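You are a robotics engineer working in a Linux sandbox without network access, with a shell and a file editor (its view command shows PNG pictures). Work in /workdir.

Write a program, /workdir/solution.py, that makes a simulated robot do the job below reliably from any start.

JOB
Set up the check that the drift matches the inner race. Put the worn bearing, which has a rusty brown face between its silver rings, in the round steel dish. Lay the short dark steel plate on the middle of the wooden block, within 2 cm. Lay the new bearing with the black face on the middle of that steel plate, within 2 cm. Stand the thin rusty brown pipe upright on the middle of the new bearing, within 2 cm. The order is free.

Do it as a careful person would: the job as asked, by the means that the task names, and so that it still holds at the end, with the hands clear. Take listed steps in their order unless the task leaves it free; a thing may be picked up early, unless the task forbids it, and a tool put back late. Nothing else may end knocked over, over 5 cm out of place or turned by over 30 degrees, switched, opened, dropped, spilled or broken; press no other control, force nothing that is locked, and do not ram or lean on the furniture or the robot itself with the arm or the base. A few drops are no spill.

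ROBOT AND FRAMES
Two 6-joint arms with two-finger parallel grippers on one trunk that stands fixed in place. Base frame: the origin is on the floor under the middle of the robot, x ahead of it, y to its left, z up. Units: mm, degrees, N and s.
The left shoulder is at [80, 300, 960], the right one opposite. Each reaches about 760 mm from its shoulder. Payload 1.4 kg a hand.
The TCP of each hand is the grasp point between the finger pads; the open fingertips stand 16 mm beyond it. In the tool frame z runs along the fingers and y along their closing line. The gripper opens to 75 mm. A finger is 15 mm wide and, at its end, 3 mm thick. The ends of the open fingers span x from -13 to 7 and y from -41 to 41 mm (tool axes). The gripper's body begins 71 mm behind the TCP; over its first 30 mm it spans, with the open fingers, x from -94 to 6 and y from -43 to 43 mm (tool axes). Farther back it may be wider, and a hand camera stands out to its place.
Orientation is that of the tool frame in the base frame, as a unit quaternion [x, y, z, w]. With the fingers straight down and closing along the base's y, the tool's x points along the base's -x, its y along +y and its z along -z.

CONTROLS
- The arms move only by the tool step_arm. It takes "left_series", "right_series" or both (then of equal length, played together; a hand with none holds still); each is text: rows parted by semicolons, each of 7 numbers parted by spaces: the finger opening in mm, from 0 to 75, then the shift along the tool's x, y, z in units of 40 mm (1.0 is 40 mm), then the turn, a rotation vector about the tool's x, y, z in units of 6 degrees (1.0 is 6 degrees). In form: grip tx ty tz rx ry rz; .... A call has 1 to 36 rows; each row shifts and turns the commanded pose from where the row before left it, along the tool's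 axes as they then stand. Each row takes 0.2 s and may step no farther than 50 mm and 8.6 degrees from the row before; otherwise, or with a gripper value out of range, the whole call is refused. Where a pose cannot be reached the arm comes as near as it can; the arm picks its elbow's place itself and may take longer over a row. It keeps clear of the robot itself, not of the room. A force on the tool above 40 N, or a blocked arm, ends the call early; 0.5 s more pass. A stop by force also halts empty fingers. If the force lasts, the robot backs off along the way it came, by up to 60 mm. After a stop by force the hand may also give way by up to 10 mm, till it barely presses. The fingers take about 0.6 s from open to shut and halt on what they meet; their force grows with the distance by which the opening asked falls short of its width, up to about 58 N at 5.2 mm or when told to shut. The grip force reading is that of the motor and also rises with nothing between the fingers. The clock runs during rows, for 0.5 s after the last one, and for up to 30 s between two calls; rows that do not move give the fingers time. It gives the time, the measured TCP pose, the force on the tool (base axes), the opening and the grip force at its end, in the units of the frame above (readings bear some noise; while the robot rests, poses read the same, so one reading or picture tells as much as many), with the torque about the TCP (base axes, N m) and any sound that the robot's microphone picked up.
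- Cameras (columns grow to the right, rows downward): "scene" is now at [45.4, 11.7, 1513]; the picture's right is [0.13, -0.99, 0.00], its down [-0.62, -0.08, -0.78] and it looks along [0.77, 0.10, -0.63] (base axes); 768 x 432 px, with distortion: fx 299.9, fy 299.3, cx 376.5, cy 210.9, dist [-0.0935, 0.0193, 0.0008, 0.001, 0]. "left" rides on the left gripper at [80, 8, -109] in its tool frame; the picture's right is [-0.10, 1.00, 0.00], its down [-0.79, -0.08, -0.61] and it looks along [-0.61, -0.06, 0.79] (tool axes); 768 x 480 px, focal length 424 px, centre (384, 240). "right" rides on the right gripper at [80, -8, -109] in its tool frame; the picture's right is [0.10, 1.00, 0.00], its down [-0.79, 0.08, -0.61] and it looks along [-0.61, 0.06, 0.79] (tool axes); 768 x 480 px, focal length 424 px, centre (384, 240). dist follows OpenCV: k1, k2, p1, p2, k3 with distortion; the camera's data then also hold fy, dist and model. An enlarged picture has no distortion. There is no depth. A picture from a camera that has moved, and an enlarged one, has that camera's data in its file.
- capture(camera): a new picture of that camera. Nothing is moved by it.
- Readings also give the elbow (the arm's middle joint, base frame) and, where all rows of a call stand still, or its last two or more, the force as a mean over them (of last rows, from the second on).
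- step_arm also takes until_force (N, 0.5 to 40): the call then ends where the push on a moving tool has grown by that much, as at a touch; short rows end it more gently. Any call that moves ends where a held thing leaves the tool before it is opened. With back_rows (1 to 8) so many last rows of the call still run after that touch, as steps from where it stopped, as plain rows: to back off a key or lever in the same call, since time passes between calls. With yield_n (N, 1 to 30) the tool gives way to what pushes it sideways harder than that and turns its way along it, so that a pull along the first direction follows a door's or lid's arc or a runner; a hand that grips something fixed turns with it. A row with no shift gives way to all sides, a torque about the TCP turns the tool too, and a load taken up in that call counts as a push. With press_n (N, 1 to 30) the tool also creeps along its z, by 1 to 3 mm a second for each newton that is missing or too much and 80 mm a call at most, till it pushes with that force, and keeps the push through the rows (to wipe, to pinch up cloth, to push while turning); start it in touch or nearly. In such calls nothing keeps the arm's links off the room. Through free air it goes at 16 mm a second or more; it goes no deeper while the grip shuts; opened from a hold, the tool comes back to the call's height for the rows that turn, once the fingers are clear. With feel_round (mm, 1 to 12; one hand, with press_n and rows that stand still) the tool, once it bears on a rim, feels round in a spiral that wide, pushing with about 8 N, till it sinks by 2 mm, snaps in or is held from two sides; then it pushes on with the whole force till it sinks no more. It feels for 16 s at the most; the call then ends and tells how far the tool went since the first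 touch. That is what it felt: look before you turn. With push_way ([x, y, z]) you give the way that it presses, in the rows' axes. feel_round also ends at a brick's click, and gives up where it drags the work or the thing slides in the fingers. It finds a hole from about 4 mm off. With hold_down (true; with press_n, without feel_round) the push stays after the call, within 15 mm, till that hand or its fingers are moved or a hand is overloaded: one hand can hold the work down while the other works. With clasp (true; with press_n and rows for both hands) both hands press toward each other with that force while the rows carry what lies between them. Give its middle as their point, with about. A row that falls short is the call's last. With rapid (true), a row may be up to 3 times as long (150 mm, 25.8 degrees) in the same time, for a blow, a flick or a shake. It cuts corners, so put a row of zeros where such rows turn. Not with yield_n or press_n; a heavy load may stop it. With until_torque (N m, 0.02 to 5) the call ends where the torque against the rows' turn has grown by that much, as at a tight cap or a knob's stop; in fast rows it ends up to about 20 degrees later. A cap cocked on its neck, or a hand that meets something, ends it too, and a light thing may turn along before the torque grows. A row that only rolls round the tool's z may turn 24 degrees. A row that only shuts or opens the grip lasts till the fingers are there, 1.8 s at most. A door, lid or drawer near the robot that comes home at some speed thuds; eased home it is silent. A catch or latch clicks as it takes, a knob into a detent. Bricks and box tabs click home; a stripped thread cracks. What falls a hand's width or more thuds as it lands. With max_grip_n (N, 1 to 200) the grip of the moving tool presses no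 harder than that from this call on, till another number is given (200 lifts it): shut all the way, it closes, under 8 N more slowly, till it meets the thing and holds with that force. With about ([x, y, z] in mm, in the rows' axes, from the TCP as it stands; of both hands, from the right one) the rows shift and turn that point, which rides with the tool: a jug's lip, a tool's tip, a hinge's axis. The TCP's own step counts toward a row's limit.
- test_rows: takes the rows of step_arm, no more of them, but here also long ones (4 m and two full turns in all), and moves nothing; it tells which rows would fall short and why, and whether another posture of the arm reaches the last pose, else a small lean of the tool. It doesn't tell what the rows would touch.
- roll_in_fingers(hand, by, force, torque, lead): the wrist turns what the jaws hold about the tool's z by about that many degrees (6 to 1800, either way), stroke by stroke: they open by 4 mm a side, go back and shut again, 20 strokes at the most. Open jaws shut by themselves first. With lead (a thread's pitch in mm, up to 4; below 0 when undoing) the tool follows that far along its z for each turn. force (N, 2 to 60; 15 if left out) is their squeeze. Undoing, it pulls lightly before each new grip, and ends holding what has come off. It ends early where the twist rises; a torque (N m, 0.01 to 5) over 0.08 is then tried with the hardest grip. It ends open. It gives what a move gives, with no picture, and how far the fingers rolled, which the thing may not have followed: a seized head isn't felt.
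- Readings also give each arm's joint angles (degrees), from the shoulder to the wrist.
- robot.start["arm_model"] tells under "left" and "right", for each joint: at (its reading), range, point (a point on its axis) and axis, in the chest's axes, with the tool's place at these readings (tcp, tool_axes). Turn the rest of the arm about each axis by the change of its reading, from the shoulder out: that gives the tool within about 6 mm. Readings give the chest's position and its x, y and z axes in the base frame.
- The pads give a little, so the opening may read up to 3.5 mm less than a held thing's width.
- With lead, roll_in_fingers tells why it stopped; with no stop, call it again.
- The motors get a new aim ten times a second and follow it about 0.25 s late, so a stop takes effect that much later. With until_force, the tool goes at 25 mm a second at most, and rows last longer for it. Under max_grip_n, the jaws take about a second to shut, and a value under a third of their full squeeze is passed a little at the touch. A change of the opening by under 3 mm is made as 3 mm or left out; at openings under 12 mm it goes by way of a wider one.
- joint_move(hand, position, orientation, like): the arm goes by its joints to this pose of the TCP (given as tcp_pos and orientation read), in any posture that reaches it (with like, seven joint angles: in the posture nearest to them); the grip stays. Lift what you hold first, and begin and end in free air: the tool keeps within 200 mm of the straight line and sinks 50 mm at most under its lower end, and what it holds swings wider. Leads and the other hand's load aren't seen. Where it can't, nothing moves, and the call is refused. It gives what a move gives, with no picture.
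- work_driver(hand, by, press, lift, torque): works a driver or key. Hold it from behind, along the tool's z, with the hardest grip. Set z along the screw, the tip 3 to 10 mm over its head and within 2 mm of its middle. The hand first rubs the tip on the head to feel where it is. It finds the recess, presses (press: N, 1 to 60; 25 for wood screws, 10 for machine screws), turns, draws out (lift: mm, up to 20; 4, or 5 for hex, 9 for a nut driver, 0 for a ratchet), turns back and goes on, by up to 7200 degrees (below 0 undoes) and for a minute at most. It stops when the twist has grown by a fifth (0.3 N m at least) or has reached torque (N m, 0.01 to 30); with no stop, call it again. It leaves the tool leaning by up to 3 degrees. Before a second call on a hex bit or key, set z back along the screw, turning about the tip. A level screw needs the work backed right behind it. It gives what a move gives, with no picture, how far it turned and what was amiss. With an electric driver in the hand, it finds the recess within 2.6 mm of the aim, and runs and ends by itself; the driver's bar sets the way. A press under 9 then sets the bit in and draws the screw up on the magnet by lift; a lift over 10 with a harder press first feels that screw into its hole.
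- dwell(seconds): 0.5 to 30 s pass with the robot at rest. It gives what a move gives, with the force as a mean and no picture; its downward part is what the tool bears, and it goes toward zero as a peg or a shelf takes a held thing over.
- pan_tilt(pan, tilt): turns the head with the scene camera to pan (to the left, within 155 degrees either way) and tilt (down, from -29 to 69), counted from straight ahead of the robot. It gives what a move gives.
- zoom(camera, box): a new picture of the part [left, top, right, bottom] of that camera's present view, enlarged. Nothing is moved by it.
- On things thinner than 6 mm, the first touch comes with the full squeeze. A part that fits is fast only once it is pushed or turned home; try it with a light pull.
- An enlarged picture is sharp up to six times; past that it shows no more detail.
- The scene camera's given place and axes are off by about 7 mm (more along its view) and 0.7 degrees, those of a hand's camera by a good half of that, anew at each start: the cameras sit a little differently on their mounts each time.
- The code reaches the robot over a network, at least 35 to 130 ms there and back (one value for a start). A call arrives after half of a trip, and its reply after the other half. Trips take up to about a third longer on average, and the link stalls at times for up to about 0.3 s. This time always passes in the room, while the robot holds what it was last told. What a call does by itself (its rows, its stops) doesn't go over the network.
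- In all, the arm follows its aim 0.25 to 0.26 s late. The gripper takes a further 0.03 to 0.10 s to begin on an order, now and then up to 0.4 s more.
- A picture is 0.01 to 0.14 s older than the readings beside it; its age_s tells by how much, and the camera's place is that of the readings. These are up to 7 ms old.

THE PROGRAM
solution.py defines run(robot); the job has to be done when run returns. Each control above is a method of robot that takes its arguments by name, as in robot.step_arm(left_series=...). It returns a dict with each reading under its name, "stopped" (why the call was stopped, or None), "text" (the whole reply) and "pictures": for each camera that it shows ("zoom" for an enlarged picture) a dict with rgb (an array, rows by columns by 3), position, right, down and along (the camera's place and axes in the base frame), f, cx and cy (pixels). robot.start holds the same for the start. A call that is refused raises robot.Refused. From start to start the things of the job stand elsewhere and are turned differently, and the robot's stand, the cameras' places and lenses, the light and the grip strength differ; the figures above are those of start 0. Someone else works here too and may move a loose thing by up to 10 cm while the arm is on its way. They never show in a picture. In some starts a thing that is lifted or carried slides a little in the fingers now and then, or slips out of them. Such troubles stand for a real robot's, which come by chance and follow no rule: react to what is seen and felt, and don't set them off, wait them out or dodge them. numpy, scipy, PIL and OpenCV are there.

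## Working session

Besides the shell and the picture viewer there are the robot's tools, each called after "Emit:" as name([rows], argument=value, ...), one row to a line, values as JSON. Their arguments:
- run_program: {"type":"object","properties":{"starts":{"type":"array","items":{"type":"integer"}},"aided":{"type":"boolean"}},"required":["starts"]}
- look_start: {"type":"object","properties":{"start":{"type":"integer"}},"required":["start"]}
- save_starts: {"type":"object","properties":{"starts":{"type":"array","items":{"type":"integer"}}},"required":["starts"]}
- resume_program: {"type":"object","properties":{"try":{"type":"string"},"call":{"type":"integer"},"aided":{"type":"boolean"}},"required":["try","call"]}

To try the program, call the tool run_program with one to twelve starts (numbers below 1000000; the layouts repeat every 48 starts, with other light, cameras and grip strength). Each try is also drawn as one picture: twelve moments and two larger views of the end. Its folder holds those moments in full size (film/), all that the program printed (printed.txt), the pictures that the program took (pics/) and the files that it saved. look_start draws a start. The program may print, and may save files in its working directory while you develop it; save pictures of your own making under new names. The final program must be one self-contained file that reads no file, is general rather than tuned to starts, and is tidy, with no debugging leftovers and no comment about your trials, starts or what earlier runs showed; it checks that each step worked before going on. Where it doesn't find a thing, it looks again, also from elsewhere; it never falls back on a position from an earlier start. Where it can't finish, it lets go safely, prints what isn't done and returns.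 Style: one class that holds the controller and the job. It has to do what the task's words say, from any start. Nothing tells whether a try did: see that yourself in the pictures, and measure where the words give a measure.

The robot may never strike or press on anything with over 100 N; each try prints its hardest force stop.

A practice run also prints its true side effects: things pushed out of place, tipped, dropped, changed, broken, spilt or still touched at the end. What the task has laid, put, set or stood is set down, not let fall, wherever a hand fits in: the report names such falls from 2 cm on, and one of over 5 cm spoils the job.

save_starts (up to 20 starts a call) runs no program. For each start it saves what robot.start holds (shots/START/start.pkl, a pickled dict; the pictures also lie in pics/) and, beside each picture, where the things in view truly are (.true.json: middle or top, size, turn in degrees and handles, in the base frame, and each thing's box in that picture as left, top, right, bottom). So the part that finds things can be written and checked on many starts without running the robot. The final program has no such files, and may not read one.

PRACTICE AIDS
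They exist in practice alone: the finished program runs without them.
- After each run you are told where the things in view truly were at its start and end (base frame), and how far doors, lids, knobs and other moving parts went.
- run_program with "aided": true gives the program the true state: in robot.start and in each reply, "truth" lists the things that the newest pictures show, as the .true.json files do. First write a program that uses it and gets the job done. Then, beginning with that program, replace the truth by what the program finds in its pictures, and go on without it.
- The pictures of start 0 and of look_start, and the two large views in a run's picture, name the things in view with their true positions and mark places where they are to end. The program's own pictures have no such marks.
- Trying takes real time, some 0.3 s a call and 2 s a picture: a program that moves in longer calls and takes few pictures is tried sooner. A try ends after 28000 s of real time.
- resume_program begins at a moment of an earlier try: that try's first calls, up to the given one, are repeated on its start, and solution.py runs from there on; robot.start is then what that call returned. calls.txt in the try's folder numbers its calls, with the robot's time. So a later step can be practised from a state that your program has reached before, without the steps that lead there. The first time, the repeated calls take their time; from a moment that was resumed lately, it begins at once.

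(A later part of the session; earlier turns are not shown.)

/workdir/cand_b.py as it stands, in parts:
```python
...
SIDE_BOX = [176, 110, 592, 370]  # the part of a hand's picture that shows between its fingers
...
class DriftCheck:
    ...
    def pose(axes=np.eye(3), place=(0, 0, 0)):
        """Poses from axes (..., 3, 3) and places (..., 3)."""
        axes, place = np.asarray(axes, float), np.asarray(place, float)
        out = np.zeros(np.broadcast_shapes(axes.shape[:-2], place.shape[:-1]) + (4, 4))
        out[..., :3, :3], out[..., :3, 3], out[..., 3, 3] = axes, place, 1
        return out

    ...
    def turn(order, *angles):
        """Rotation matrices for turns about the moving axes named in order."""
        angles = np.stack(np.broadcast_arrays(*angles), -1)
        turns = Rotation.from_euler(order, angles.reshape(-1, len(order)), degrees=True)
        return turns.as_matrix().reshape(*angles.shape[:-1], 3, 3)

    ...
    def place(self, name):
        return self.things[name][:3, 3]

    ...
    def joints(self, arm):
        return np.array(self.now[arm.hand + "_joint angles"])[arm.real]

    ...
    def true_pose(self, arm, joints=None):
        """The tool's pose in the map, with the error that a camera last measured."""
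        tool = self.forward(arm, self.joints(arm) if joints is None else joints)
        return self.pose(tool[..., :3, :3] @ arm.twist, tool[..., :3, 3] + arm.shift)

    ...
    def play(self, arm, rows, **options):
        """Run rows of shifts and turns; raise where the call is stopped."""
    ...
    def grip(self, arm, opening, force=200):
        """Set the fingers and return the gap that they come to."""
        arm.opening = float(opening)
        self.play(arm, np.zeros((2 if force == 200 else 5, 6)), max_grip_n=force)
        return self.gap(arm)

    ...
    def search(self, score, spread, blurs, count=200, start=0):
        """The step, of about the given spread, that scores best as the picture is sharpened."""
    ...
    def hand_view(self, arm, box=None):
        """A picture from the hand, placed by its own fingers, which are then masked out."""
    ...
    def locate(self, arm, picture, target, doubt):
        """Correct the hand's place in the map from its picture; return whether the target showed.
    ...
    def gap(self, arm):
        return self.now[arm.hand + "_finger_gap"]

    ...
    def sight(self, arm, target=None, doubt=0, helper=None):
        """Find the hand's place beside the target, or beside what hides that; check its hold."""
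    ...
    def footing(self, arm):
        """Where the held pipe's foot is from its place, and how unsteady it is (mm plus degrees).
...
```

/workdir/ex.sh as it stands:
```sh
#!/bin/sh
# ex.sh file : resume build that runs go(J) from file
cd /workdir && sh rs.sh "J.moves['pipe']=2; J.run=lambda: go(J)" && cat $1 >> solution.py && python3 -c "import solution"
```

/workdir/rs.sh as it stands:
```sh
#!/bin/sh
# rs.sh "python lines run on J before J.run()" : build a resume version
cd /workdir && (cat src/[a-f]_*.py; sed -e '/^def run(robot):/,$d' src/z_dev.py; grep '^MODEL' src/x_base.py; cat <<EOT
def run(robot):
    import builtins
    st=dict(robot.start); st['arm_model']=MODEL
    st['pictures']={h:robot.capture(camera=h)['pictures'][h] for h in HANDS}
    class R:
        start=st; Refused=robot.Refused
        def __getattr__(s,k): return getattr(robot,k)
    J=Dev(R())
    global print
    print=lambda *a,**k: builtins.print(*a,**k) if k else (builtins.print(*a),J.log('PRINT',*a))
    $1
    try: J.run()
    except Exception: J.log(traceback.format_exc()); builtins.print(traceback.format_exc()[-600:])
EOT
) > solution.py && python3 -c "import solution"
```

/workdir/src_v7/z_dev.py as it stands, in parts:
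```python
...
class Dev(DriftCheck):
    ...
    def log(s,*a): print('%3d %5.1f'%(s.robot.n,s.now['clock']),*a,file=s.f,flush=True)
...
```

View /workdir/v/m1.png

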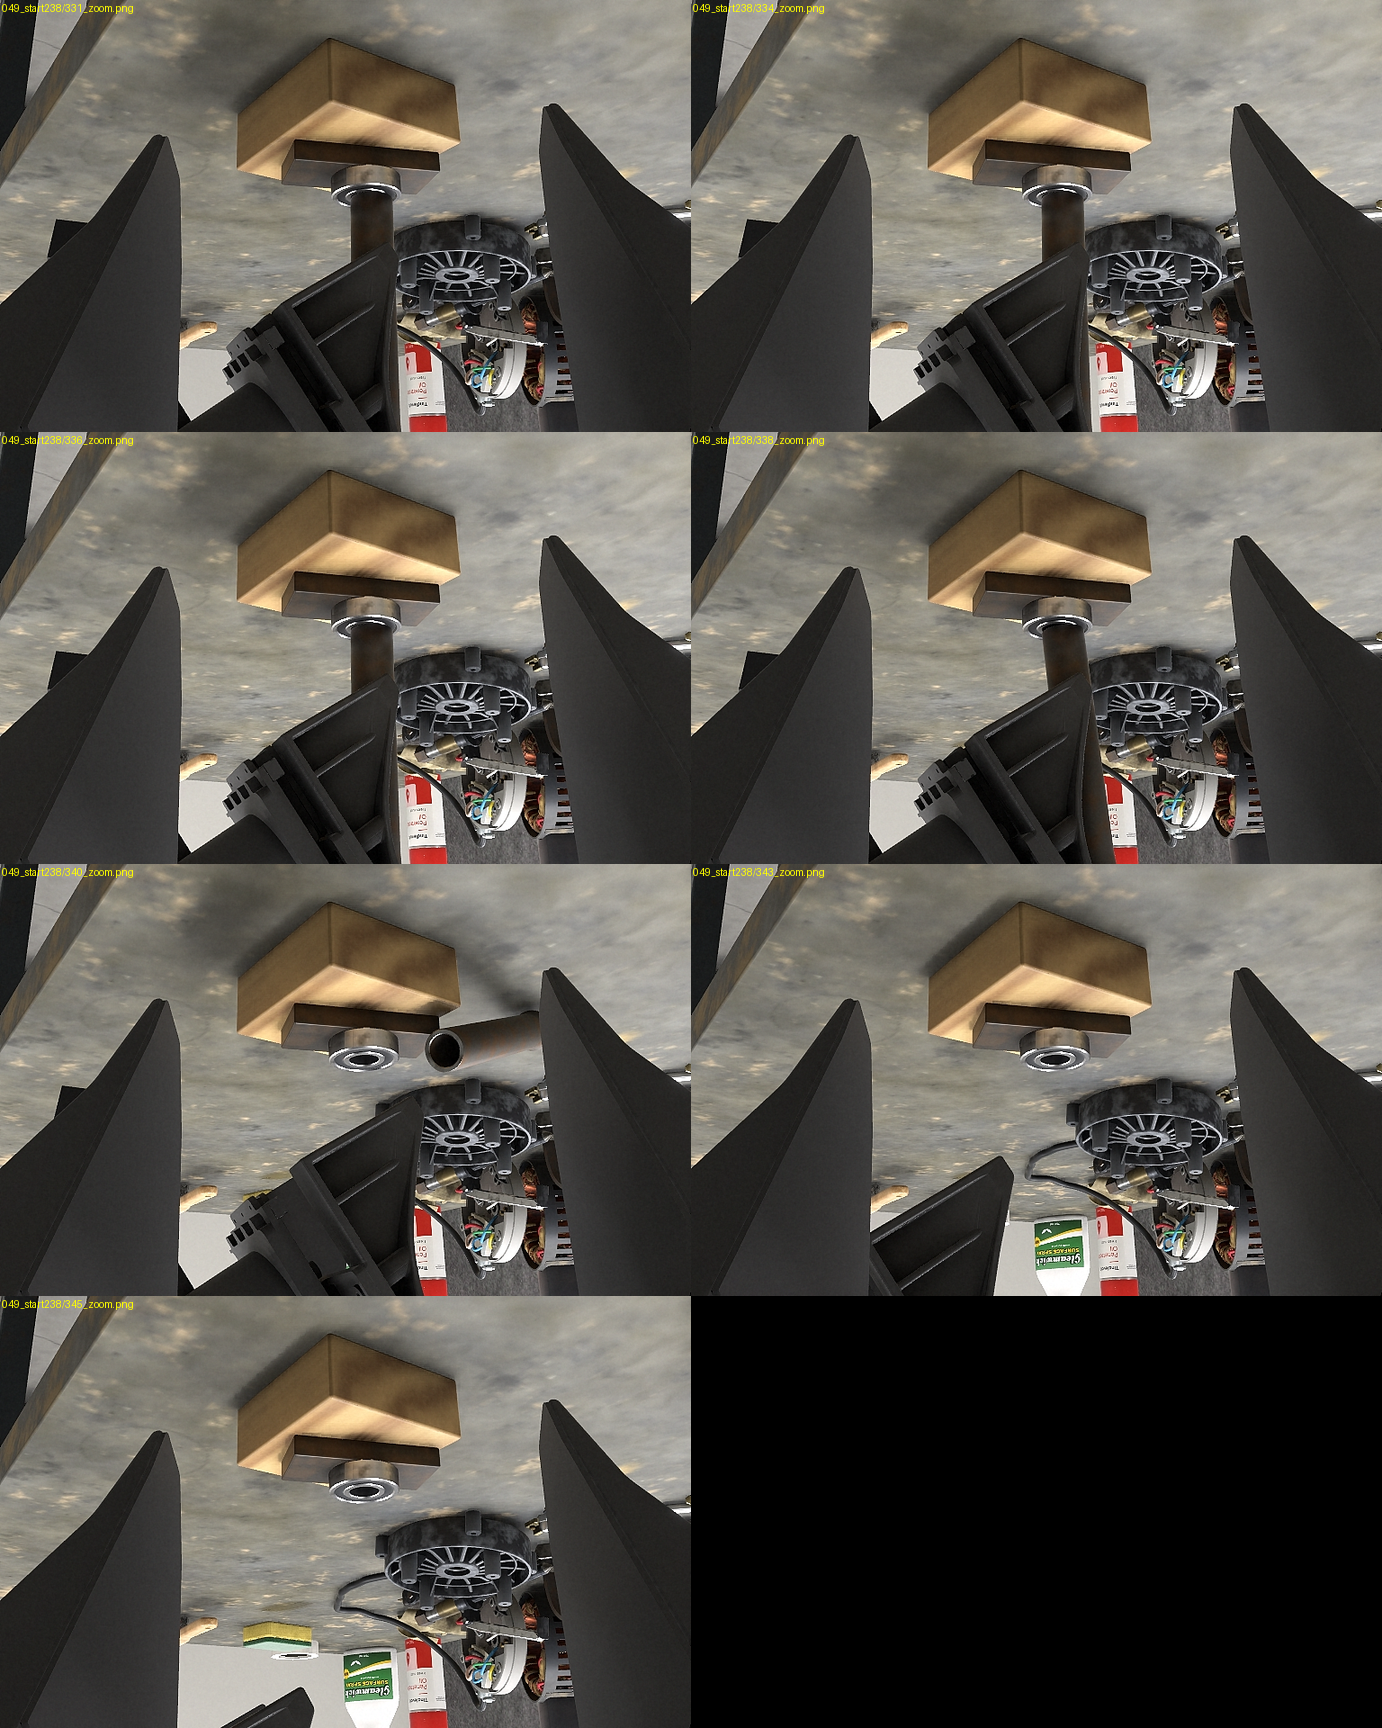

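```bash
cd /workdir; grep -n "note" src/f_job.py | head -20; for s in 045_start224 045_start226; do echo == $s; awk '/MOVE pipe.*goal/{f=1} f' runs/$s/log.txt | tail -22 | cut -c1-170; done
```

```text
57:            self.note("touch", arm, asked, gone, level)
73:        self.note("closing", arm, tool)
97:        self.note("closing", arm, tool)
103:        self.note("closing", arm, tool)
114:            self.note("released", arm, name)
120:            self.note("released", arm, name)
133:        self.note("hover", arm, tool)
190:        self.note("stands", arm, miss @ ahead, pipe[:3, 2] @ ahead, ahead)
203:        self.note("hover", arm, tool)
254:                self.note("still holding", arm.held)
287:        self.note("move", move)
== 045_start224
178 325.1   touch asked 11 gone -0.2 above 7.7 thing [ 552.5 -214.   883.3] z [ 19.  -23.5] Fz 8.0
179 326.5   touch asked 10 gone 1.4 above 6.3 thing [ 552.3 -213.7  881.9] z [ 19.2 -24.7] Fz 9.2
179 326.5   closing err [0.2 0.2 0.3] [-3.1 -0.3  0.3] F [-6.1, -0.2, 9.2] q [ 23  44  79  48 121 -98]
184 332.5   hold pipe 0.67 step [-0.6  0.3  3.3  0.2  0.2 -0.1] at [-27.4   0.3  -3.8] gap 23.7 
186 339.4   located block 0.62 tw [ 0.2 -0.2 -1.6] sh [-1.9  9.   3.9] q [16 16 97 21 87 -3]
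186 339.4   hold pipe 0.63 step [-0.   0.2  0.8  0.2 -0.4 -0.1] at [-27.4   0.4  -2.9] gap 23.7 
192 352.6   located block 0.48 tw [-2.   2.   1.1] sh [ 5.8 12.2  6.6] q [ 23  44  37  72  71 -31]
193 352.6   located new 0.63 tw [-0.  -1.8 -2.1] sh [ 0.8 10.8  1.3] q [16 30 85  4 86  0]
194 352.6   located new 0.53 tw [-1.8  1.8  0.8] sh [ 5.3 14.6  6.4] q [ 23  44  37  72  71 -31]
194 352.6   SIDE pipe 0.67 step [-0.2  0.2  0.1 -0.2  0.7  0.5] at [-28.1   0.   -2.2] gap 23.7 
199 359.6   located new 0.63 tw [-0.3 -2.2 -2.2] sh [ 1.5 12.1  0.8] q [16 30 85  6 87  0]
200 359.6   located new 0.56 tw [-1.8  1.4  0.9] sh [ 5.  14.   3.8] q [ 23  44  37  72  71 -31]
200 359.6   SIDE pipe 0.64 step [ 0.4 -0.2 -1.1 -0.1  0.2 -0.1] at [-27.8  -0.1  -3.1] gap 23.7 
203 364.0   hover err [-0.2 -0.2 13.3] [ 0.2 -1.5  0.1] F [-4.2, -1.7, -1.8] q [16 31 84  6 87  0]
204 365.8   touch asked 16 gone 13.2 above 0.1 thing [ 633.4 -110.2  989.7] z [-0.3  0.2] Fz -2.0
206 367.0   located new 0.49 tw [-0.8 -0.6 -1.5] sh [1.1 9.4 2.2] q [17 32 83  7 88  0]
207 367.0   located new 0.42 tw [-1.9  1.4  1. ] sh [ 4.9 12.6  3.4] q [ 23  45  37  72  71 -31]
207 367.0   SIDE pipe 0.63 step [-0.8 -0.1  2.4  0.3 -1.8 -0.7] at [-27.6   0.6  -2.5] gap 23.7 
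207 367.0   stands foot [ 1.4 -2.3  0.2] tilt [-0.  0.] mid [ 1.4 -2.3] q [17 32 83  7 88  0]
209 371.5   released thing [ 635.1 -110.8  992.8] z [-0.8 -0.2 57.3] F [-2.6, -1.0, -0.8]
218 389.5 survey edge 484.0 block 0.70 [ 628 -112  879] dish 0.57 [620 180 881] plate 0.74 [ 627 -113  904] new 0.60 [ 630 -110  916] worn 0.61 [628 184 880] pipe 0.66 [ 
218 389.5 end real 562
== 045_start226
156 282.8   touch asked 10 gone 0.9 above 6.2 thing [ 531.1 -275.9  879.4] z [ 10.1 -27.3] Fz 1.8
157 284.0   touch asked 9 gone 0.3 above 5.9 thing [ 531.1 -276.2  879.1] z [ 10.1 -28.1] Fz 4.8
157 284.0   closing err [-0.4 -1.3 -0.1] [-1.4 -0.   0. ] F [-7.3, -1.2, 4.8] q [ 19  49  69  61 121 -93]
161 288.8   hold pipe 0.64 step [ 0.7  0.3  2.1  0.4 -0.7 -0.4] at [-26.1   0.3  -7. ] gap 23.7 
163 295.4   located block 0.53 tw [-0.1  1.  -0.3] sh [-17.  -12.1   0. ] q [26 26 82 27 88 -4]
163 295.4   hold pipe 0.63 step [ 0.  -0.2  1.1 -0.1  0.4  0.2] at [-26.1   0.1  -5.9] gap 23.7 
167 306.9   located block 0.53 tw [-1.8  1.2  1.9] sh [-15.6   2.6   6.5] q [  9  34  56  67  66 -41]
168 306.9   located new 0.61 tw [-0.2 -0.1  0.6] sh [-19.7 -10.6  -3.7] q [27 40 70  9 87 -1]
169 306.9   located new 0.58 tw [-2.6  1.4  1.4] sh [-18.4  -1.5   5.3] q [  9  34  56  67  66 -41]
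169 306.9   SIDE pipe 0.62 step [-0.8 -0.3  2.5 -0.2 -1.5  0.2] at [-26.   -0.5  -4.9] gap 23.7 
172 311.4   located new 0.60 tw [-1.  -0.2  0.9] sh [-18.6  -9.   -3.4] q [27 40 66 14 88 -2]
173 311.4   located new 0.56 tw [-2.6  1.5  1.2] sh [-18.5  -1.9   5.7] q [  9  34  56  67  66 -41]
173 311.4   SIDE pipe 0.64 step [ 0.3  0.6 -1.3 -0.4  0.   0.4] at [-25.7  -0.6  -6.2] gap 23.7 
174 313.8   hover err [-0.7 -0.9 15.1] [ 1.2 -1.3  0. ] F [-10.4, -5.9, -3.8] q [27 41 66 14 89 -2]
175 315.6   touch asked 18 gone 14.3 above 0.8 thing [609.2 -16.4 990.4] z [-0.2 -0.5] Fz -1.0
177 316.8   located new 0.46 tw [0.4 0.7 0.3] sh [-17.1  -9.4  -2.4] q [27 43 65 15 89 -3]
178 316.8   located new 0.46 tw [-2.1  1.8  1.5] sh [-16.2  -0.6   6.6] q [  9  34  56  67  66 -41]
178 316.8   SIDE pipe 0.61 step [-0.5 -0.4  1.7  0.3 -0.9 -0.5] at [-25.7  -0.4  -5.3] gap 23.7 
178 316.8   stands foot [ 0.7 -2.6  0.9] tilt [-0.3  1.6] mid [ 0.3 -0.7] q [27 43 65 15 89 -3]
180 322.4   released thing [611.3 -16.2 990.3] z [-0.9  1.5 57.3] F [0.0, 0.2, 0.3]
189 341.0 survey edge 471.0 block 0.60 [607 -16 879] dish 0.55 [604 296 881] plate 0.74 [609 -16 904] new 0.57 [609 -16 916] worn 0.53 [619 291 880] pipe 0.64 [608 -18 99
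189 341.0 end real 480
```

```bash
cd /workdir; cat > an5.py <<'EOT'
import sys,glob,re,numpy as np
np.set_printoptions(precision=1,suppress=True,linewidth=200)
A=lambda s: np.array([float(x) for x in s.split()])
rows=[]
for pat in sys.argv[1:]:
  for d in sorted(glob.glob('runs/%s_start*'%pat)):
    try: L=open(d+'/log.txt').read().split('\n')
    except: continue
    loc=[]
    for i,l in enumerate(L):
        m=re.search(r'located new \S+ tw \[(.*?)\] sh \[(.*?)\] q \[(.*?)\]',l)
        if m: loc.append([A(x) for x in m.groups()])
        m=re.search(r'SIDE pipe \S+ step \[(.*?)\] at \[(.*?)\]',l)
        if m: at=A(m.group(2))
        m=re.search(r'stands foot \[(.*?)\] tilt \[(.*?)\]',l)
        if m and len(loc)>=4:
            a,b=loc[-4],loc[-2]
            h=np.radians(a[2][0]); 
            t=[x for x in L[i-9:i] if 'touch' in x]
            print(d[-12:],'dtw',b[0]-a[0],'dsh',b[1]-a[1],'at',at,'foot',A(m.group(1)),'tilt',A(m.group(2)),'q',b[2][1:4],' '.join(re.search(r'asked (\S+) gone (\S+) above (\S+)',x).expand(r'\1/\2/\3') for x in t))
            rows.append(np.r_[b[0]-a[0],b[1]-a[1]])
print(np.mean(rows,0),np.std(rows,0))
EOT
python3 an5.py 044 045 047
```

```text
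044_start212 dtw [ 0.  -0.9 -0.1] dsh [ 0.2 -1.5 -1.1] at [-29.   -0.3  -4.3] foot [ 0.1 -0.4  1.7] tilt [ 0.1 -0.1] q [36. 76. 10.] 16/12.3/1.0
044_start213 dtw [-0.3 -0.4  0.6] dsh [ 1.1 -1.4  0.7] at [-23.8   0.2  -4.1] foot [ 3.6 -3.1 -3.2] tilt [-0.3 -0.1] q [61. 34. 28.] 19/3.5/12.6 16/14.0/-1.3
044_start213 dtw [ 0.5 -1.   0.1] dsh [ 0.2 -2.1  0.2] at [-24.   -0.4  -4.3] foot [ 3.1 -2.4 -2.7] tilt [-0.5  0.5] q [60. 35. 28.] 17/12.7/0.8
044_start213 dtw [ 0.2 -1.3  0.2] dsh [-4.6 -0.5  0. ] at [-26.6   0.2  -4.1] foot [-0.3  2.8 -0.7] tilt [0.8 0.8] q [60. 34. 29.] 14/11.8/-0.5
044_start214 dtw [ 0.6 -1.6  0.3] dsh [ 0.1 -0.9  0.4] at [-26.9   1.   -1.9] foot [-0.4 -0.6 -1.6] tilt [-0.   0.7] q [46. 62. 11.] 14/0.8/10.2 13/9.9/0.3
044_start215 dtw [ 0.9 -0.4  1.2] dsh [0.4 1.  1. ] at [-24.3   0.5  -2.9] foot [-0.5  1.2 -2.1] tilt [ 0.4 -0.1] q [38. 75. 13.] 18/15.9/-0.8
044_start216 dtw [-0.5 -0.2  0.2] dsh [0.2 1.6 0.9] at [-29.9   0.8  -4.6] foot [9.2 2.3 3.4] tilt [-1.3  0.5] q [45. 65. 10.] 18/12.2/2.6 6/-0.5/3.1 6/1.3/1.9
044_start216 dtw [-0.2  0.4 -0.8] dsh [2.1 3.8 0.6] at [-26.8   0.2  -5. ] foot [ 7.7 -1.6  0.7] tilt [-2.3  0.7] q [44. 66.  8.] 17/10.5/3.0 6/-0.2/3.3 6/0.1/3.2
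044_start216 dtw [-0.7 -0.8  0.1] dsh [ 1.9 -0.3  0.8] at [-27.1   0.9  -4.5] foot [ 7.2 -1.9  0.9] tilt [-1.5 -0.3] q [45. 65. 10.] 17/11.1/3.2 6/0.0/3.2 6/0.9/2.3
044_start216 dtw [-1.   0.5  0. ] dsh [-0.6  0.6  0.2] at [-28.3  -0.3  -4.3] foot [8.2 1.3 1.4] tilt [-0.8 -1.8] q [45. 64. 11.] 18/11.6/3.5 7/-0.1/3.7 5/0.8/2.9
044_start216 dtw [ 0.6 -0.8  0.6] dsh [-2.2 -0.4  2.2] at [-28.3   0.3  -0.5] foot [7.5 2.6 0.6] tilt [-1.1  0.7] q [45. 65. 10.] 15/9.4/2.2 5/-0.3/2.6 6/-0.0/2.6
044_start216 dtw [-1.1 -0.7 -1.1] dsh [ 2.3  3.1 -0.9] at [-27.6   0.9  -3.1] foot [8.  0.6 0.5] tilt [-1.1  0.6] q [45. 65. 10.] 14/8.4/2.8 6/-0.0/2.8 6/-0.5/3.3
044_start216 dtw [-1.2  0.4  0.5] dsh [2.4 0.5 1.6] at [-28.4  -0.5  -2.3] foot [ 6.6 -0.7  1.1] tilt [-1.1 -1.9] q [45. 66. 10.] 17/11.2/2.9 6/0.4/2.5 5/0.3/2.2
044_start216 dtw [-0.3 -0.3  0.5] dsh [-0.7 -0.1  1.4] at [-27.1   0.3  -3.5] foot [7.8 2.2 0.6] tilt [-1.6  0.6] q [45. 66.  9.] 19/13.9/2.1 5/-0.3/2.5 5/0.6/1.8
044_start216 dtw [-0.3  0.3  0.7] dsh [-0.8  0.3  2.6] at [-30.2   0.3  -4.4] foot [9.5 1.7 3.6] tilt [-1.3 -1.3] q [45. 65.  9.] 16/9.3/4.2 7/1.0/3.2 6/-0.4/3.7
044_start216 dtw [-0.4 -0.3 -0.5] dsh [1.1 2.9 1.3] at [-27.5   0.8  -2.2] foot [8.2 0.7 0.3] tilt [-1.4  1.1] q [44. 66.  8.] 13/5.8/4.6 8/1.8/2.7 6/-0.1/2.9
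044_start216 dtw [-0.3 -0.1 -0.5] dsh [ 2.8  3.9 -0.4] at [-30.3   0.7  -4.3] foot [7.5 2.  3.5] tilt [-0.8  1.2] q [45. 65. 10.] 12/6.2/3.2 6/-0.0/3.2 6/-0.1/3.3
044_start216 dtw [ 0.3 -0.1 -0.3] dsh [ 0.8 -0.6  1.7] at [-27.7   0.5  -2.5] foot [ 7.5 -1.5  0.5] tilt [-1.4  0.2] q [45. 66.  9.] 17/11.4/3.0 6/-0.3/3.3 6/1.5/1.8
044_start216 dtw [-0.5  0.2 -0.4] dsh [2.  3.1 0.8] at [-31.7   0.6  -2.4] foot [3.1 1.8 3.7] tilt [ 0.2 -0.2] q [44. 66. 11.] 14/8.9/2.2 5/0.8/1.4
044_start217 dtw [ 0.4  0.4 -0.3] dsh [ 0.7 -0.4 -1.5] at [-27.7   0.   -1.3] foot [ 3.8 -1.8  0.7] tilt [-0.6  0.3] q [39. 74. 13.] 16/11.6/1.7 5/-0.2/1.9 5/0.5/1.4
044_start217 dtw [ 0.  -0.1  0.5] dsh [ 1.3  0.6 -0.8] at [-26.8  -0.1  -4.2] foot [2.2 1.9 0.9] tilt [-0.5 -0.2] q [38. 74. 13.] 17/12.6/1.4
044_start218 dtw [ 0.1 -0.2 -0.1] dsh [ 1.4 -1.1  1. ] at [-24.9   0.3  -5.4] foot [ 1.2 -1.7 -2. ] tilt [-1.   0.9] q [34. 81.  9.] 16/12.2/0.4
044_start219 dtw [-0.5  0.1 -0.3] dsh [1.1 1.1 2.2] at [-27.4   0.2  -5. ] foot [-0.   0.5  0.4] tilt [ 0.3 -0.3] q [41. 69.  7.] 18/3.1/12.2 15/13.4/-1.2
044_start220 dtw [-0.6 -1.5  0.3] dsh [ 3.1 -2.4 -1.9] at [-26.3   0.7  -4.7] foot [ 2.3 -3.4  0.1] tilt [-0.6 -0.6] q [30. 87.  5.] 19/2.2/13.5 16/12.5/1.0
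044_start220 dtw [ 0.9 -1.9  0.6] dsh [ 1.3  0.9 -0.4] at [-26.5   0.2  -6. ] foot [0.7 0.2 0.2] tilt [-0.1 -0.4] q [30. 87.  5.] 19/14.8/0.9
044_start221 dtw [ 1.  -1.5  0.2] dsh [ 0.  -0.1  1.1] at [-26.6   0.4  -2.2] foot [ 0.1 -0.7  0.8] tilt [0.1 0.5] q [51. 53. 18.] 17/2.9/11.6 15/12.0/-0.4
044_start222 dtw [0.1 0.3 0.1] dsh [1.  2.  1.3] at [-26.9   0.5  -2. ] foot [-0.7 -0.2  0.3] tilt [0.1 0.5] q [ 21. 102.  -8.] 19/8.6/7.0 10/7.8/-0.8
044_start223 dtw [-1.2 -0.2  0.7] dsh [1.  1.4 1.6] at [-25.4   0.4  -0.2] foot [-1.3  1.7 -1.8] tilt [ 0.5 -0.9] q [31. 86.  5.] 20/18.7/-2.0
045_start216 dtw [ 0.2 -1.7 -0.4] dsh [ 4.5  1.9 -2.7] at [-25.    0.4  -6.6] foot [-0.1 -1.9  1.1] tilt [0.2 1.2] q [47. 58. 19.] 17/13.4/1.0
045_start224 dtw [-0.5  1.6  0.7] dsh [-0.4 -2.7  1.4] at [-27.6   0.6  -2.5] foot [ 1.4 -2.3  0.2] tilt [-0.  0.] q [32. 83.  7.] 16/13.2/0.1
045_start225 dtw [-0.4 -0.6 -0.3] dsh [1.6 1.9 1.7] at [-26.2  -0.5  -5.7] foot [ 0.3 -0.7  0.9] tilt [0.4 0.4] q [45. 65. 11.] 18/16.4/-1.5
045_start226 dtw [ 1.4  0.9 -0.6] dsh [ 1.5 -0.4  1. ] at [-25.7  -0.4  -5.3] foot [ 0.7 -2.6  0.9] tilt [-0.3  1.6] q [43. 65. 15.] 18/14.3/0.8
045_start227 dtw [-1.6  0.4 -1.2] dsh [ 3.2  1.5 -1.3] at [-26.3   0.5  -6.5] foot [ 0.  -2.2  0.5] tilt [0.1 1.4] q [36. 78. 10.] 19/14.8/0.8
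045_start228 dtw [0.7 2.1 0.8] dsh [10.8  5.2 -1. ] at [-26.5   0.6  -3.7] foot [-3.6  1.7 -0.6] tilt [ 0.6 -0. ] q [30. 90. -4.] 19/3.9/12.5 16/13.8/-1.3
045_start228 dtw [ 0.6 -1.2  1.2] dsh [ 0.3 -1.3  0.6] at [-24.7   0.   -2.8] foot [ 3.  -1.7 -2.7] tilt [-0.1 -1.1] q [31. 88. -4.] 18/14.5/0.5
045_start229 dtw [-1.9  1.8 -0.3] dsh [3.4 2.4 0.3] at [-24.9  -0.2  -2.7] foot [ 0.5 -2.7 -2.8] tilt [ 0.1 -0.4] q [34. 81.  5.] 18/5.8/8.9 12/9.8/-0.9
045_start230 dtw [-0.5 -0.6 -0.6] dsh [2.4 1.2 0. ] at [-28.    0.3  -3.8] foot [0.5 0.4 0.4] tilt [-0.3  0.6] q [32. 84.  3.] 17/2.3/11.5 14/12.7/-1.2
045_start231 dtw [-0.2 -1.1  0.7] dsh [-3.1 -2.   3. ] at [-25.9   0.2   0.2] foot [-0.   0.9 -1.5] tilt [ 1.3 -1.4] q [42. 66. 15.] 19/6.2/10.3 12/11.4/-1.1
045_start232 dtw [ 0.9  0.1 -0.1] dsh [0.4 3.  1.5] at [-28.3  -0.   -3.7] foot [-0.5  1.8  0.5] tilt [-0.   0.5] q [31. 86.  1.] 18/14.4/0.3
045_start233 dtw [-1.1 -2.6 -0.3] dsh [-4.   2.2  1.3] at [-29.1   0.8  -2.2] foot [1.  3.2 0.3] tilt [-0.  -0.3] q [40. 73.  7.] 19/2.7/13.1 16/12.3/0.8
045_start234 dtw [-0.1 -0.3 -0.1] dsh [-1.3 -0.1  1.2] at [-25.3   0.6  -1.9] foot [ 1.1 -3.1 -0.1] tilt [0.3 1.4] q [41. 68. 17.] 18/14.6/0.8
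047_start232 dtw [ 0.   0.1 -0.3] dsh [-1.8 -0.2  1.1] at [-28.   -0.1  -3.6] foot [-0.3 -0.8  1. ] tilt [-0.3 -0.8] q [31. 84.  5.] 20/10.7/5.9 9/6.6/-0.8
[-0.1 -0.3  0.1  0.9  0.7  0.6] [0.7 1.  0.6 2.4 1.8 1.2]
```

```bash
cd /workdir; cat > v/head.py <<'EOT'

def go(J):
    L,R=J.arms
    if J.gap(L)<40: L,R=R,L
    def T(tag):
        r=J.robot.zoom(camera=L.hand,box=SIDE_BOX)
        t=J.robot.truth
        print(tag,*t['pipe'][1:],'new',t['new'][1],'gap',J.gap(R),'tcp',J.now[R.hand+'_tcp_pos'],'q',J.joints(R),'F',J.now[R.hand+'_contact_force'],J.now[R.hand+'_finger_force'])
    R.opening=0.0
    T('start')
EOT
cat v/head.py - > v/e.py <<'EOT'
    J.grip(R,0,force=2); T('soft')
    R.opening=28.0
    J.play(R,np.zeros((1,6)),max_grip_n=2); T('+4')
    for i in range(4):
        J.now=J.robot.dwell(seconds=0.5); T('dwell')
EOT
sh ex.sh v/e.py
```

```text
(no output)
```

Emit:
resume_program(try="048_start238", call=290, aided=true)

```text
start 238: the program ran to its end; ended at 615 s after 15 calls; force stops 0; side effects: drift pipe is still touched; picture: runs/050_start238/film.png
truly, at the start (base frame, mm): worn bearing middle [691.0, 4.0, 866.0], turned -52.0 degrees; dish top [644.0, 252.0, 874.0], turned -39.0 degrees; short press plate middle [547.0, -134.0, 866.0], turned -90.0 degrees; hardwood block top [670.0, -123.0, 898.0], turned -90.0 degrees; new bearing middle [606.0, 13.0, 866.0], turned 131.0 degrees; steel drift pipe middle [574.0, -226.0, 872.0], turned -85.0 degrees; steel parts dish middle [644.0, 252.0, 881.0], turned -39.0 degrees; hardwood block middle [670.0, -123.0, 879.0], turned -90.0 degrees; new bearing inner race middle [606.0, 13.0, 866.0], turned to 0.0 degrees (shut 0.0, open 360.0); worn bearing inner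 race middle [691.0, 4.0, 866.0], turned to 0.0 degrees (shut 0.0, open 360.0); long nut driver middle [798.0, 437.0, 871.0], turned -90.0 degrees
truly, at the end (base frame, mm): worn bearing middle [647.0, 254.0, 880.0], turned -32.0 degrees; dish top [644.0, 252.0, 874.0], turned -39.0 degrees; short press plate middle [678.0, -120.0, 904.0], turned -160.0 degrees; hardwood block top [670.0, -123.0, 898.0], turned -90.0 degrees; new bearing middle [680.0, -118.0, 916.0], turned 119.0 degrees; steel drift pipe middle [690.0, -118.0, 990.0], turned 47.0 degrees; new bearing inner race middle [680.0, -118.0, 916.0], turned to -0.7 degrees (shut 0.0, open 360.0); hardwood block middle [670.0, -123.0, 879.0], turned -90.0 degrees; worn bearing inner race middle [647.0, 254.0, 880.0], turned to -5.3 degrees (shut 0.0, open 360.0); steel parts dish middle [644.0, 252.0, 881.0], turned -39.0 degrees; flange nut middle [951.0, -196.0, 863.0], turned -90.0 degrees; long brass screw middle [953.0, -186.0, 863.0], turned -166.0 degrees; chrome cap nut middle [957.0, -208.0, 868.0], turned -80.0 degrees; pump seal plate middle [928.0, -295.0, 894.0], turned -105.0 degrees; earth lug middle [962.0, -223.0, 866.0], turned -75.0 degrees; small spacer middle [1010.0, -68.0, 863.0], turned -76.0 degrees
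truly, parts that move: new bearing inner race turns from 0 (shut) to 360 (open) degrees: 0 at the start, -0.8 to 0 on the way, -0.7 at the end; worn bearing inner race turns from 0 (shut) to 360 (open) degrees: 0 at the start, -5.3 to 0 on the way, -5.3 at the end
start [ 682. -118.  990.] 48.0 2 new [ 680. -118.  916.] gap 23.6 tcp [682.3, -119.0, 959.0] q [16.3 51.3 50.3 24.  90.3 -0.7] F [-1.4, 0.3, 0.0] 56.5
soft [ 682. -118.  990.] 48.0 2 new [ 680. -118.  916.] gap 24.0 tcp [682.3, -119.1, 959.0] q [16.3 51.3 50.4 23.9 90.3 -0.7] F [1.8, 1.2, 0.3] 5.8
+4 [ 690. -118.  990.] 47.0 5 new [ 680. -118.  916.] gap 28.0 tcp [682.4, -118.9, 959.2] q [16.3 51.3 50.3 23.9 90.3 -0.7] F [0.9, 0.5, 1.5] 0.2
dwell [ 690. -118.  990.] 47.0 5 new [ 680. -118.  916.] gap 28.0 tcp [682.4, -118.9, 959.2] q [16.3 51.3 50.3 23.9 90.3 -0.7] F [0.9, -0.4, -0.1] 0.0
dwell [ 690. -118.  990.] 47.0 5 new [ 680. -118.  916.] gap 28.0 tcp [682.5, -118.9, 959.2] q [16.3 51.3 50.3 23.9 90.3 -0.7] F [0.6, 0.5, -0.8] 0.1
dwell [ 690. -118.  990.] 47.0 5 new [ 680. -118.  916.] gap 28.0 tcp [682.5, -118.9, 959.2] q [16.3 51.3 50.3 23.9 90.3 -0.7] F [1.1, -0.1, 0.3] 0.1
dwell [ 690. -118.  990.] 47.0 5 new [ 680. -118.  916.] gap 28.0 tcp [682.5, -118.9, 959.3] q [16.3 51.3 50.3 23.9 90.3 -0.7] F [0.5, 0.4, -0.4] 0.1
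```

```bash
cd /workdir; cat v/head.py - > v/e.py <<'EOT'
    t=J.robot.truth; J.edge=530
    for n in ('block','plate','new'): J.things[n]=J.pose(J.turn('Z',t[n][2]),t[n][1])
    J.locate(L,J.hand_view(L),'block',1.3)
    R.mount_errors=[np.zeros(3)]
    R.held='pipe'; R.hold=np.linalg.inv(J.true_pose(R))@J.pose(place=t['pipe'][1])
    R.hold[1,3]=0
    J.sight(R,'new',0.8)
    for i in range(4):
        R.hold=np.linalg.inv(J.true_pose(R))@J.pose(place=J.place('new')+(0,0,73.5))
        J.sight(R,'new',0.3,L); print(J.footing(R),J.place('new'))
EOT
sh ex.sh v/e.py
```

```text
(no output)
```

Emit:
resume_program(try="048_start238", call=290, aided=true)

```text
start 238: the program ran to its end; ended at 617 s after 13 calls; force stops 0; side effects: drift pipe is still touched; picture: runs/051_start238/film.png
truly, at the start (base frame, mm): worn bearing middle [691.0, 4.0, 866.0], turned -52.0 degrees; dish top [644.0, 252.0, 874.0], turned -39.0 degrees; short press plate middle [547.0, -134.0, 866.0], turned -90.0 degrees; hardwood block top [670.0, -123.0, 898.0], turned -90.0 degrees; new bearing middle [606.0, 13.0, 866.0], turned 131.0 degrees; steel drift pipe middle [574.0, -226.0, 872.0], turned -85.0 degrees; steel parts dish middle [644.0, 252.0, 881.0], turned -39.0 degrees; hardwood block middle [670.0, -123.0, 879.0], turned -90.0 degrees; new bearing inner race middle [606.0, 13.0, 866.0], turned to 0.0 degrees (shut 0.0, open 360.0); worn bearing inner race middle [691.0, 4.0, 866.0], turned to 0.0 degrees (shut 0.0, open 360.0); long nut driver middle [798.0, 437.0, 871.0], turned -90.0 degrees
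truly, at the end (base frame, mm): worn bearing middle [647.0, 254.0, 880.0], turned -32.0 degrees; dish top [644.0, 252.0, 874.0], turned -39.0 degrees; short press plate middle [678.0, -120.0, 904.0], turned -160.0 degrees; hardwood block top [670.0, -123.0, 898.0], turned -90.0 degrees; new bearing middle [680.0, -118.0, 916.0], turned 119.0 degrees; steel drift pipe middle [682.0, -118.0, 990.0], turned 48.0 degrees; new bearing inner race middle [680.0, -118.0, 916.0], turned to -0.2 degrees (shut 0.0, open 360.0); hardwood block middle [670.0, -123.0, 879.0], turned -90.0 degrees; worn bearing inner race middle [647.0, 254.0, 880.0], turned to -5.3 degrees (shut 0.0, open 360.0); steel parts dish middle [644.0, 252.0, 881.0], turned -39.0 degrees; flange nut middle [951.0, -196.0, 863.0], turned -90.0 degrees; long brass screw middle [953.0, -186.0, 863.0], turned -166.0 degrees; chrome cap nut middle [957.0, -208.0, 868.0], turned -80.0 degrees; pump seal plate middle [928.0, -295.0, 894.0], turned -105.0 degrees; earth lug middle [962.0, -223.0, 866.0], turned -75.0 degrees; small spacer middle [1010.0, -68.0, 863.0], turned -76.0 degrees
truly, parts that move: new bearing inner race turns from 0 (shut) to 360 (open) degrees: 0 at the start, -0.2 to 0 on the way, -0.2 at the end; worn bearing inner race turns from 0 (shut) to 360 (open) degrees: 0 at the start, -5.3 to 0 on the way, -5.3 at the end
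start [ 682. -118.  990.] 48.0 2 new [ 680. -118.  916.] gap 23.6 tcp [682.3, -119.0, 959.0] q [16.3 51.3 50.3 24.  90.3 -0.7] F [-1.4, 0.3, 0.0] 56.5
(array([ 5.3, -0.2, -0. ]), np.float64(6.532373077150719)) [ 680.4 -118.8  916. ]
(array([ 4.5, -0.3, -0.5]), np.float64(5.783161345139778)) [ 680.3 -118.7  916. ]
(array([ 4.5,  0. , -0.4]), np.float64(5.787130323314867)) [ 680.5 -118.7  916. ]
(array([ 4.4, -0.4, -0.2]), np.float64(5.621512124917658)) [ 680.6 -118.9  916. ]
```

```bash
cd /workdir; cut -c1-200 runs/051_start238/log.txt; ls runs/051_start238/
```

```text
  1 607.3 PRINT start [ 682. -118.  990.] 48.0 2 new [ 680. -118.  916.] gap 23.6 tcp [682.3, -119.0, 959.0] q [16.3 51.3 50.3 24.  90.3 -0.7] F [-1.4, 0.3, 0.0] 56.5
  2 607.3   located block 0.55 tw [ 0.4  3.  -3.8] sh [-6.9  7.8 -2.7] q [ 23  37  49  62  75 -25]
  3 607.3   located new 0.40 tw [ 0.8 -5.2  2. ] sh [5.1 5.5 7.3] q [16 51 50 24 90 -1]
  3 607.3   hold pipe 0.65 step [11.4 -2.7 -2.4  0.7 -4.5 -1.3] at [-13.9  -2.7 -20.4] gap 23.6 TRUE [ 682. -118.  990.] y48 t2.0
  4 607.3   located new 0.48 tw [ 1.3 -5.6  2.5] sh [2.3 3.8 8.5] q [16 51 50 24 90 -1]
  5 607.3   located new 0.37 tw [ 0.7  3.1 -3.7] sh [-6.1  8.9 -2.8] q [ 23  37  49  62  75 -25]
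  5 607.3   SIDE pipe 0.59 step [-3.  -0.9  7.6  0.3 -0.8 -0.6] at [-18.5  -2.4 -12.1] gap 23.6 TRUE [ 682. -118.  990.] y48 t2.0
  5 607.3   stands foot [ 5.1 -1.5 -0. ] tilt [-1.3  0.5] mid [ 3.6 -0.8] q [16 51 50 24 90 -1] TRUE mid [ 1.9 -0.5] t 2
  5 607.3 PRINT (array([ 5.3, -0.2, -0. ]), np.float64(6.532373077150719)) [ 680.4 -118.8  916. ]
  6 607.3   located new 0.49 tw [ 1.4 -5.6  2.5] sh [3.  4.3 8.2] q [16 51 50 24 90 -1]
  7 607.3   located new 0.43 tw [ 0.9  3.2 -3.6] sh [-5.2  9.  -2.2] q [ 23  37  49  62  75 -25]
  7 607.3   SIDE pipe 0.60 step [-1.6 -1.4  3.1  0.2 -1.5 -0.4] at [-17.4  -2.4 -13.6] gap 23.6 TRUE [ 682. -118.  990.] y48 t2.0
  7 607.3   stands foot [ 4.3 -1.4 -0.5] tilt [-1.4  0.5] mid [ 2.6 -0.7] q [16 51 50 24 90 -1] TRUE mid [ 1.9 -0.5] t 2
  7 607.3 PRINT (array([ 4.5, -0.3, -0.5]), np.float64(5.783161345139778)) [ 680.3 -118.7  916. ]
  8 607.3   located new 0.49 tw [ 1.4 -5.6  2.5] sh [3.  4.4 8.2] q [16 51 50 24 90 -1]
  9 607.3   located new 0.39 tw [ 0.8  3.  -3.6] sh [-6.   9.5 -3.2] q [ 23  37  49  62  75 -25]
  9 607.3   SIDE pipe 0.60 step [-1.9 -1.3  4.   0.2 -1.4 -0.4] at [-17.6  -2.5 -13.5] gap 23.6 TRUE [ 682. -118.  990.] y48 t2.0
  9 607.3   stands foot [ 4.3 -1.1 -0.4] tilt [-1.4  0.4] mid [ 2.7 -0.6] q [16 51 50 24 90 -1] TRUE mid [ 1.9 -0.5] t 2
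  9 607.3 PRINT (array([ 4.5,  0. , -0.4]), np.float64(5.787130323314867)) [ 680.5 -118.7  916. ]
 10 607.3   located new 0.48 tw [ 1.6 -5.8  2.7] sh [2.9 3.8 8.5] q [16 51 50 24 90 -1]
 11 607.3   located new 0.40 tw [ 0.8  3.  -3.6] sh [-6.1  9.4 -2.8] q [ 23  37  49  62  75 -25]
 11 607.3   SIDE pipe 0.59 step [-1.8 -1.1  4.   0.3 -1.1 -0.4] at [-17.7  -2.4 -13.1] gap 23.6 TRUE [ 682. -118.  990.] y48 t2.0
 11 607.3   stands foot [ 4.2 -1.4 -0.2] tilt [-1.3  0.4] mid [ 2.6 -0.9] q [16 51 50 24 90 -1] TRUE mid [ 1.9 -0.5] t 2
 11 607.3 PRINT (array([ 4.4, -0.4, -0.2]), np.float64(5.621512124917658)) [ 680.6 -118.9  916. ]
calls.txt
d002_loc_block.jpg
d003_hold0_pipe.jpg
d003_loc_new.jpg
d004_loc_new.jpg
d005_hold0_pipe.jpg
d005_hold1_pipe.jpg
d005_loc_new.jpg
d006_loc_new.jpg
d007_hold0_pipe.jpg
d007_hold1_pipe.jpg
d007_loc_new.jpg
d008_loc_new.jpg
d009_hold0_pipe.jpg
d009_hold1_pipe.jpg
d009_loc_new.jpg
d010_loc_new.jpg
d011_hold0_pipe.jpg
d011_hold1_pipe.jpg
d011_loc_new.jpg
film
film.png
log.txt
pics
printed.txt
side005.pkl
side007.pkl
side009.pkl
side011.pkl
solution.py
```

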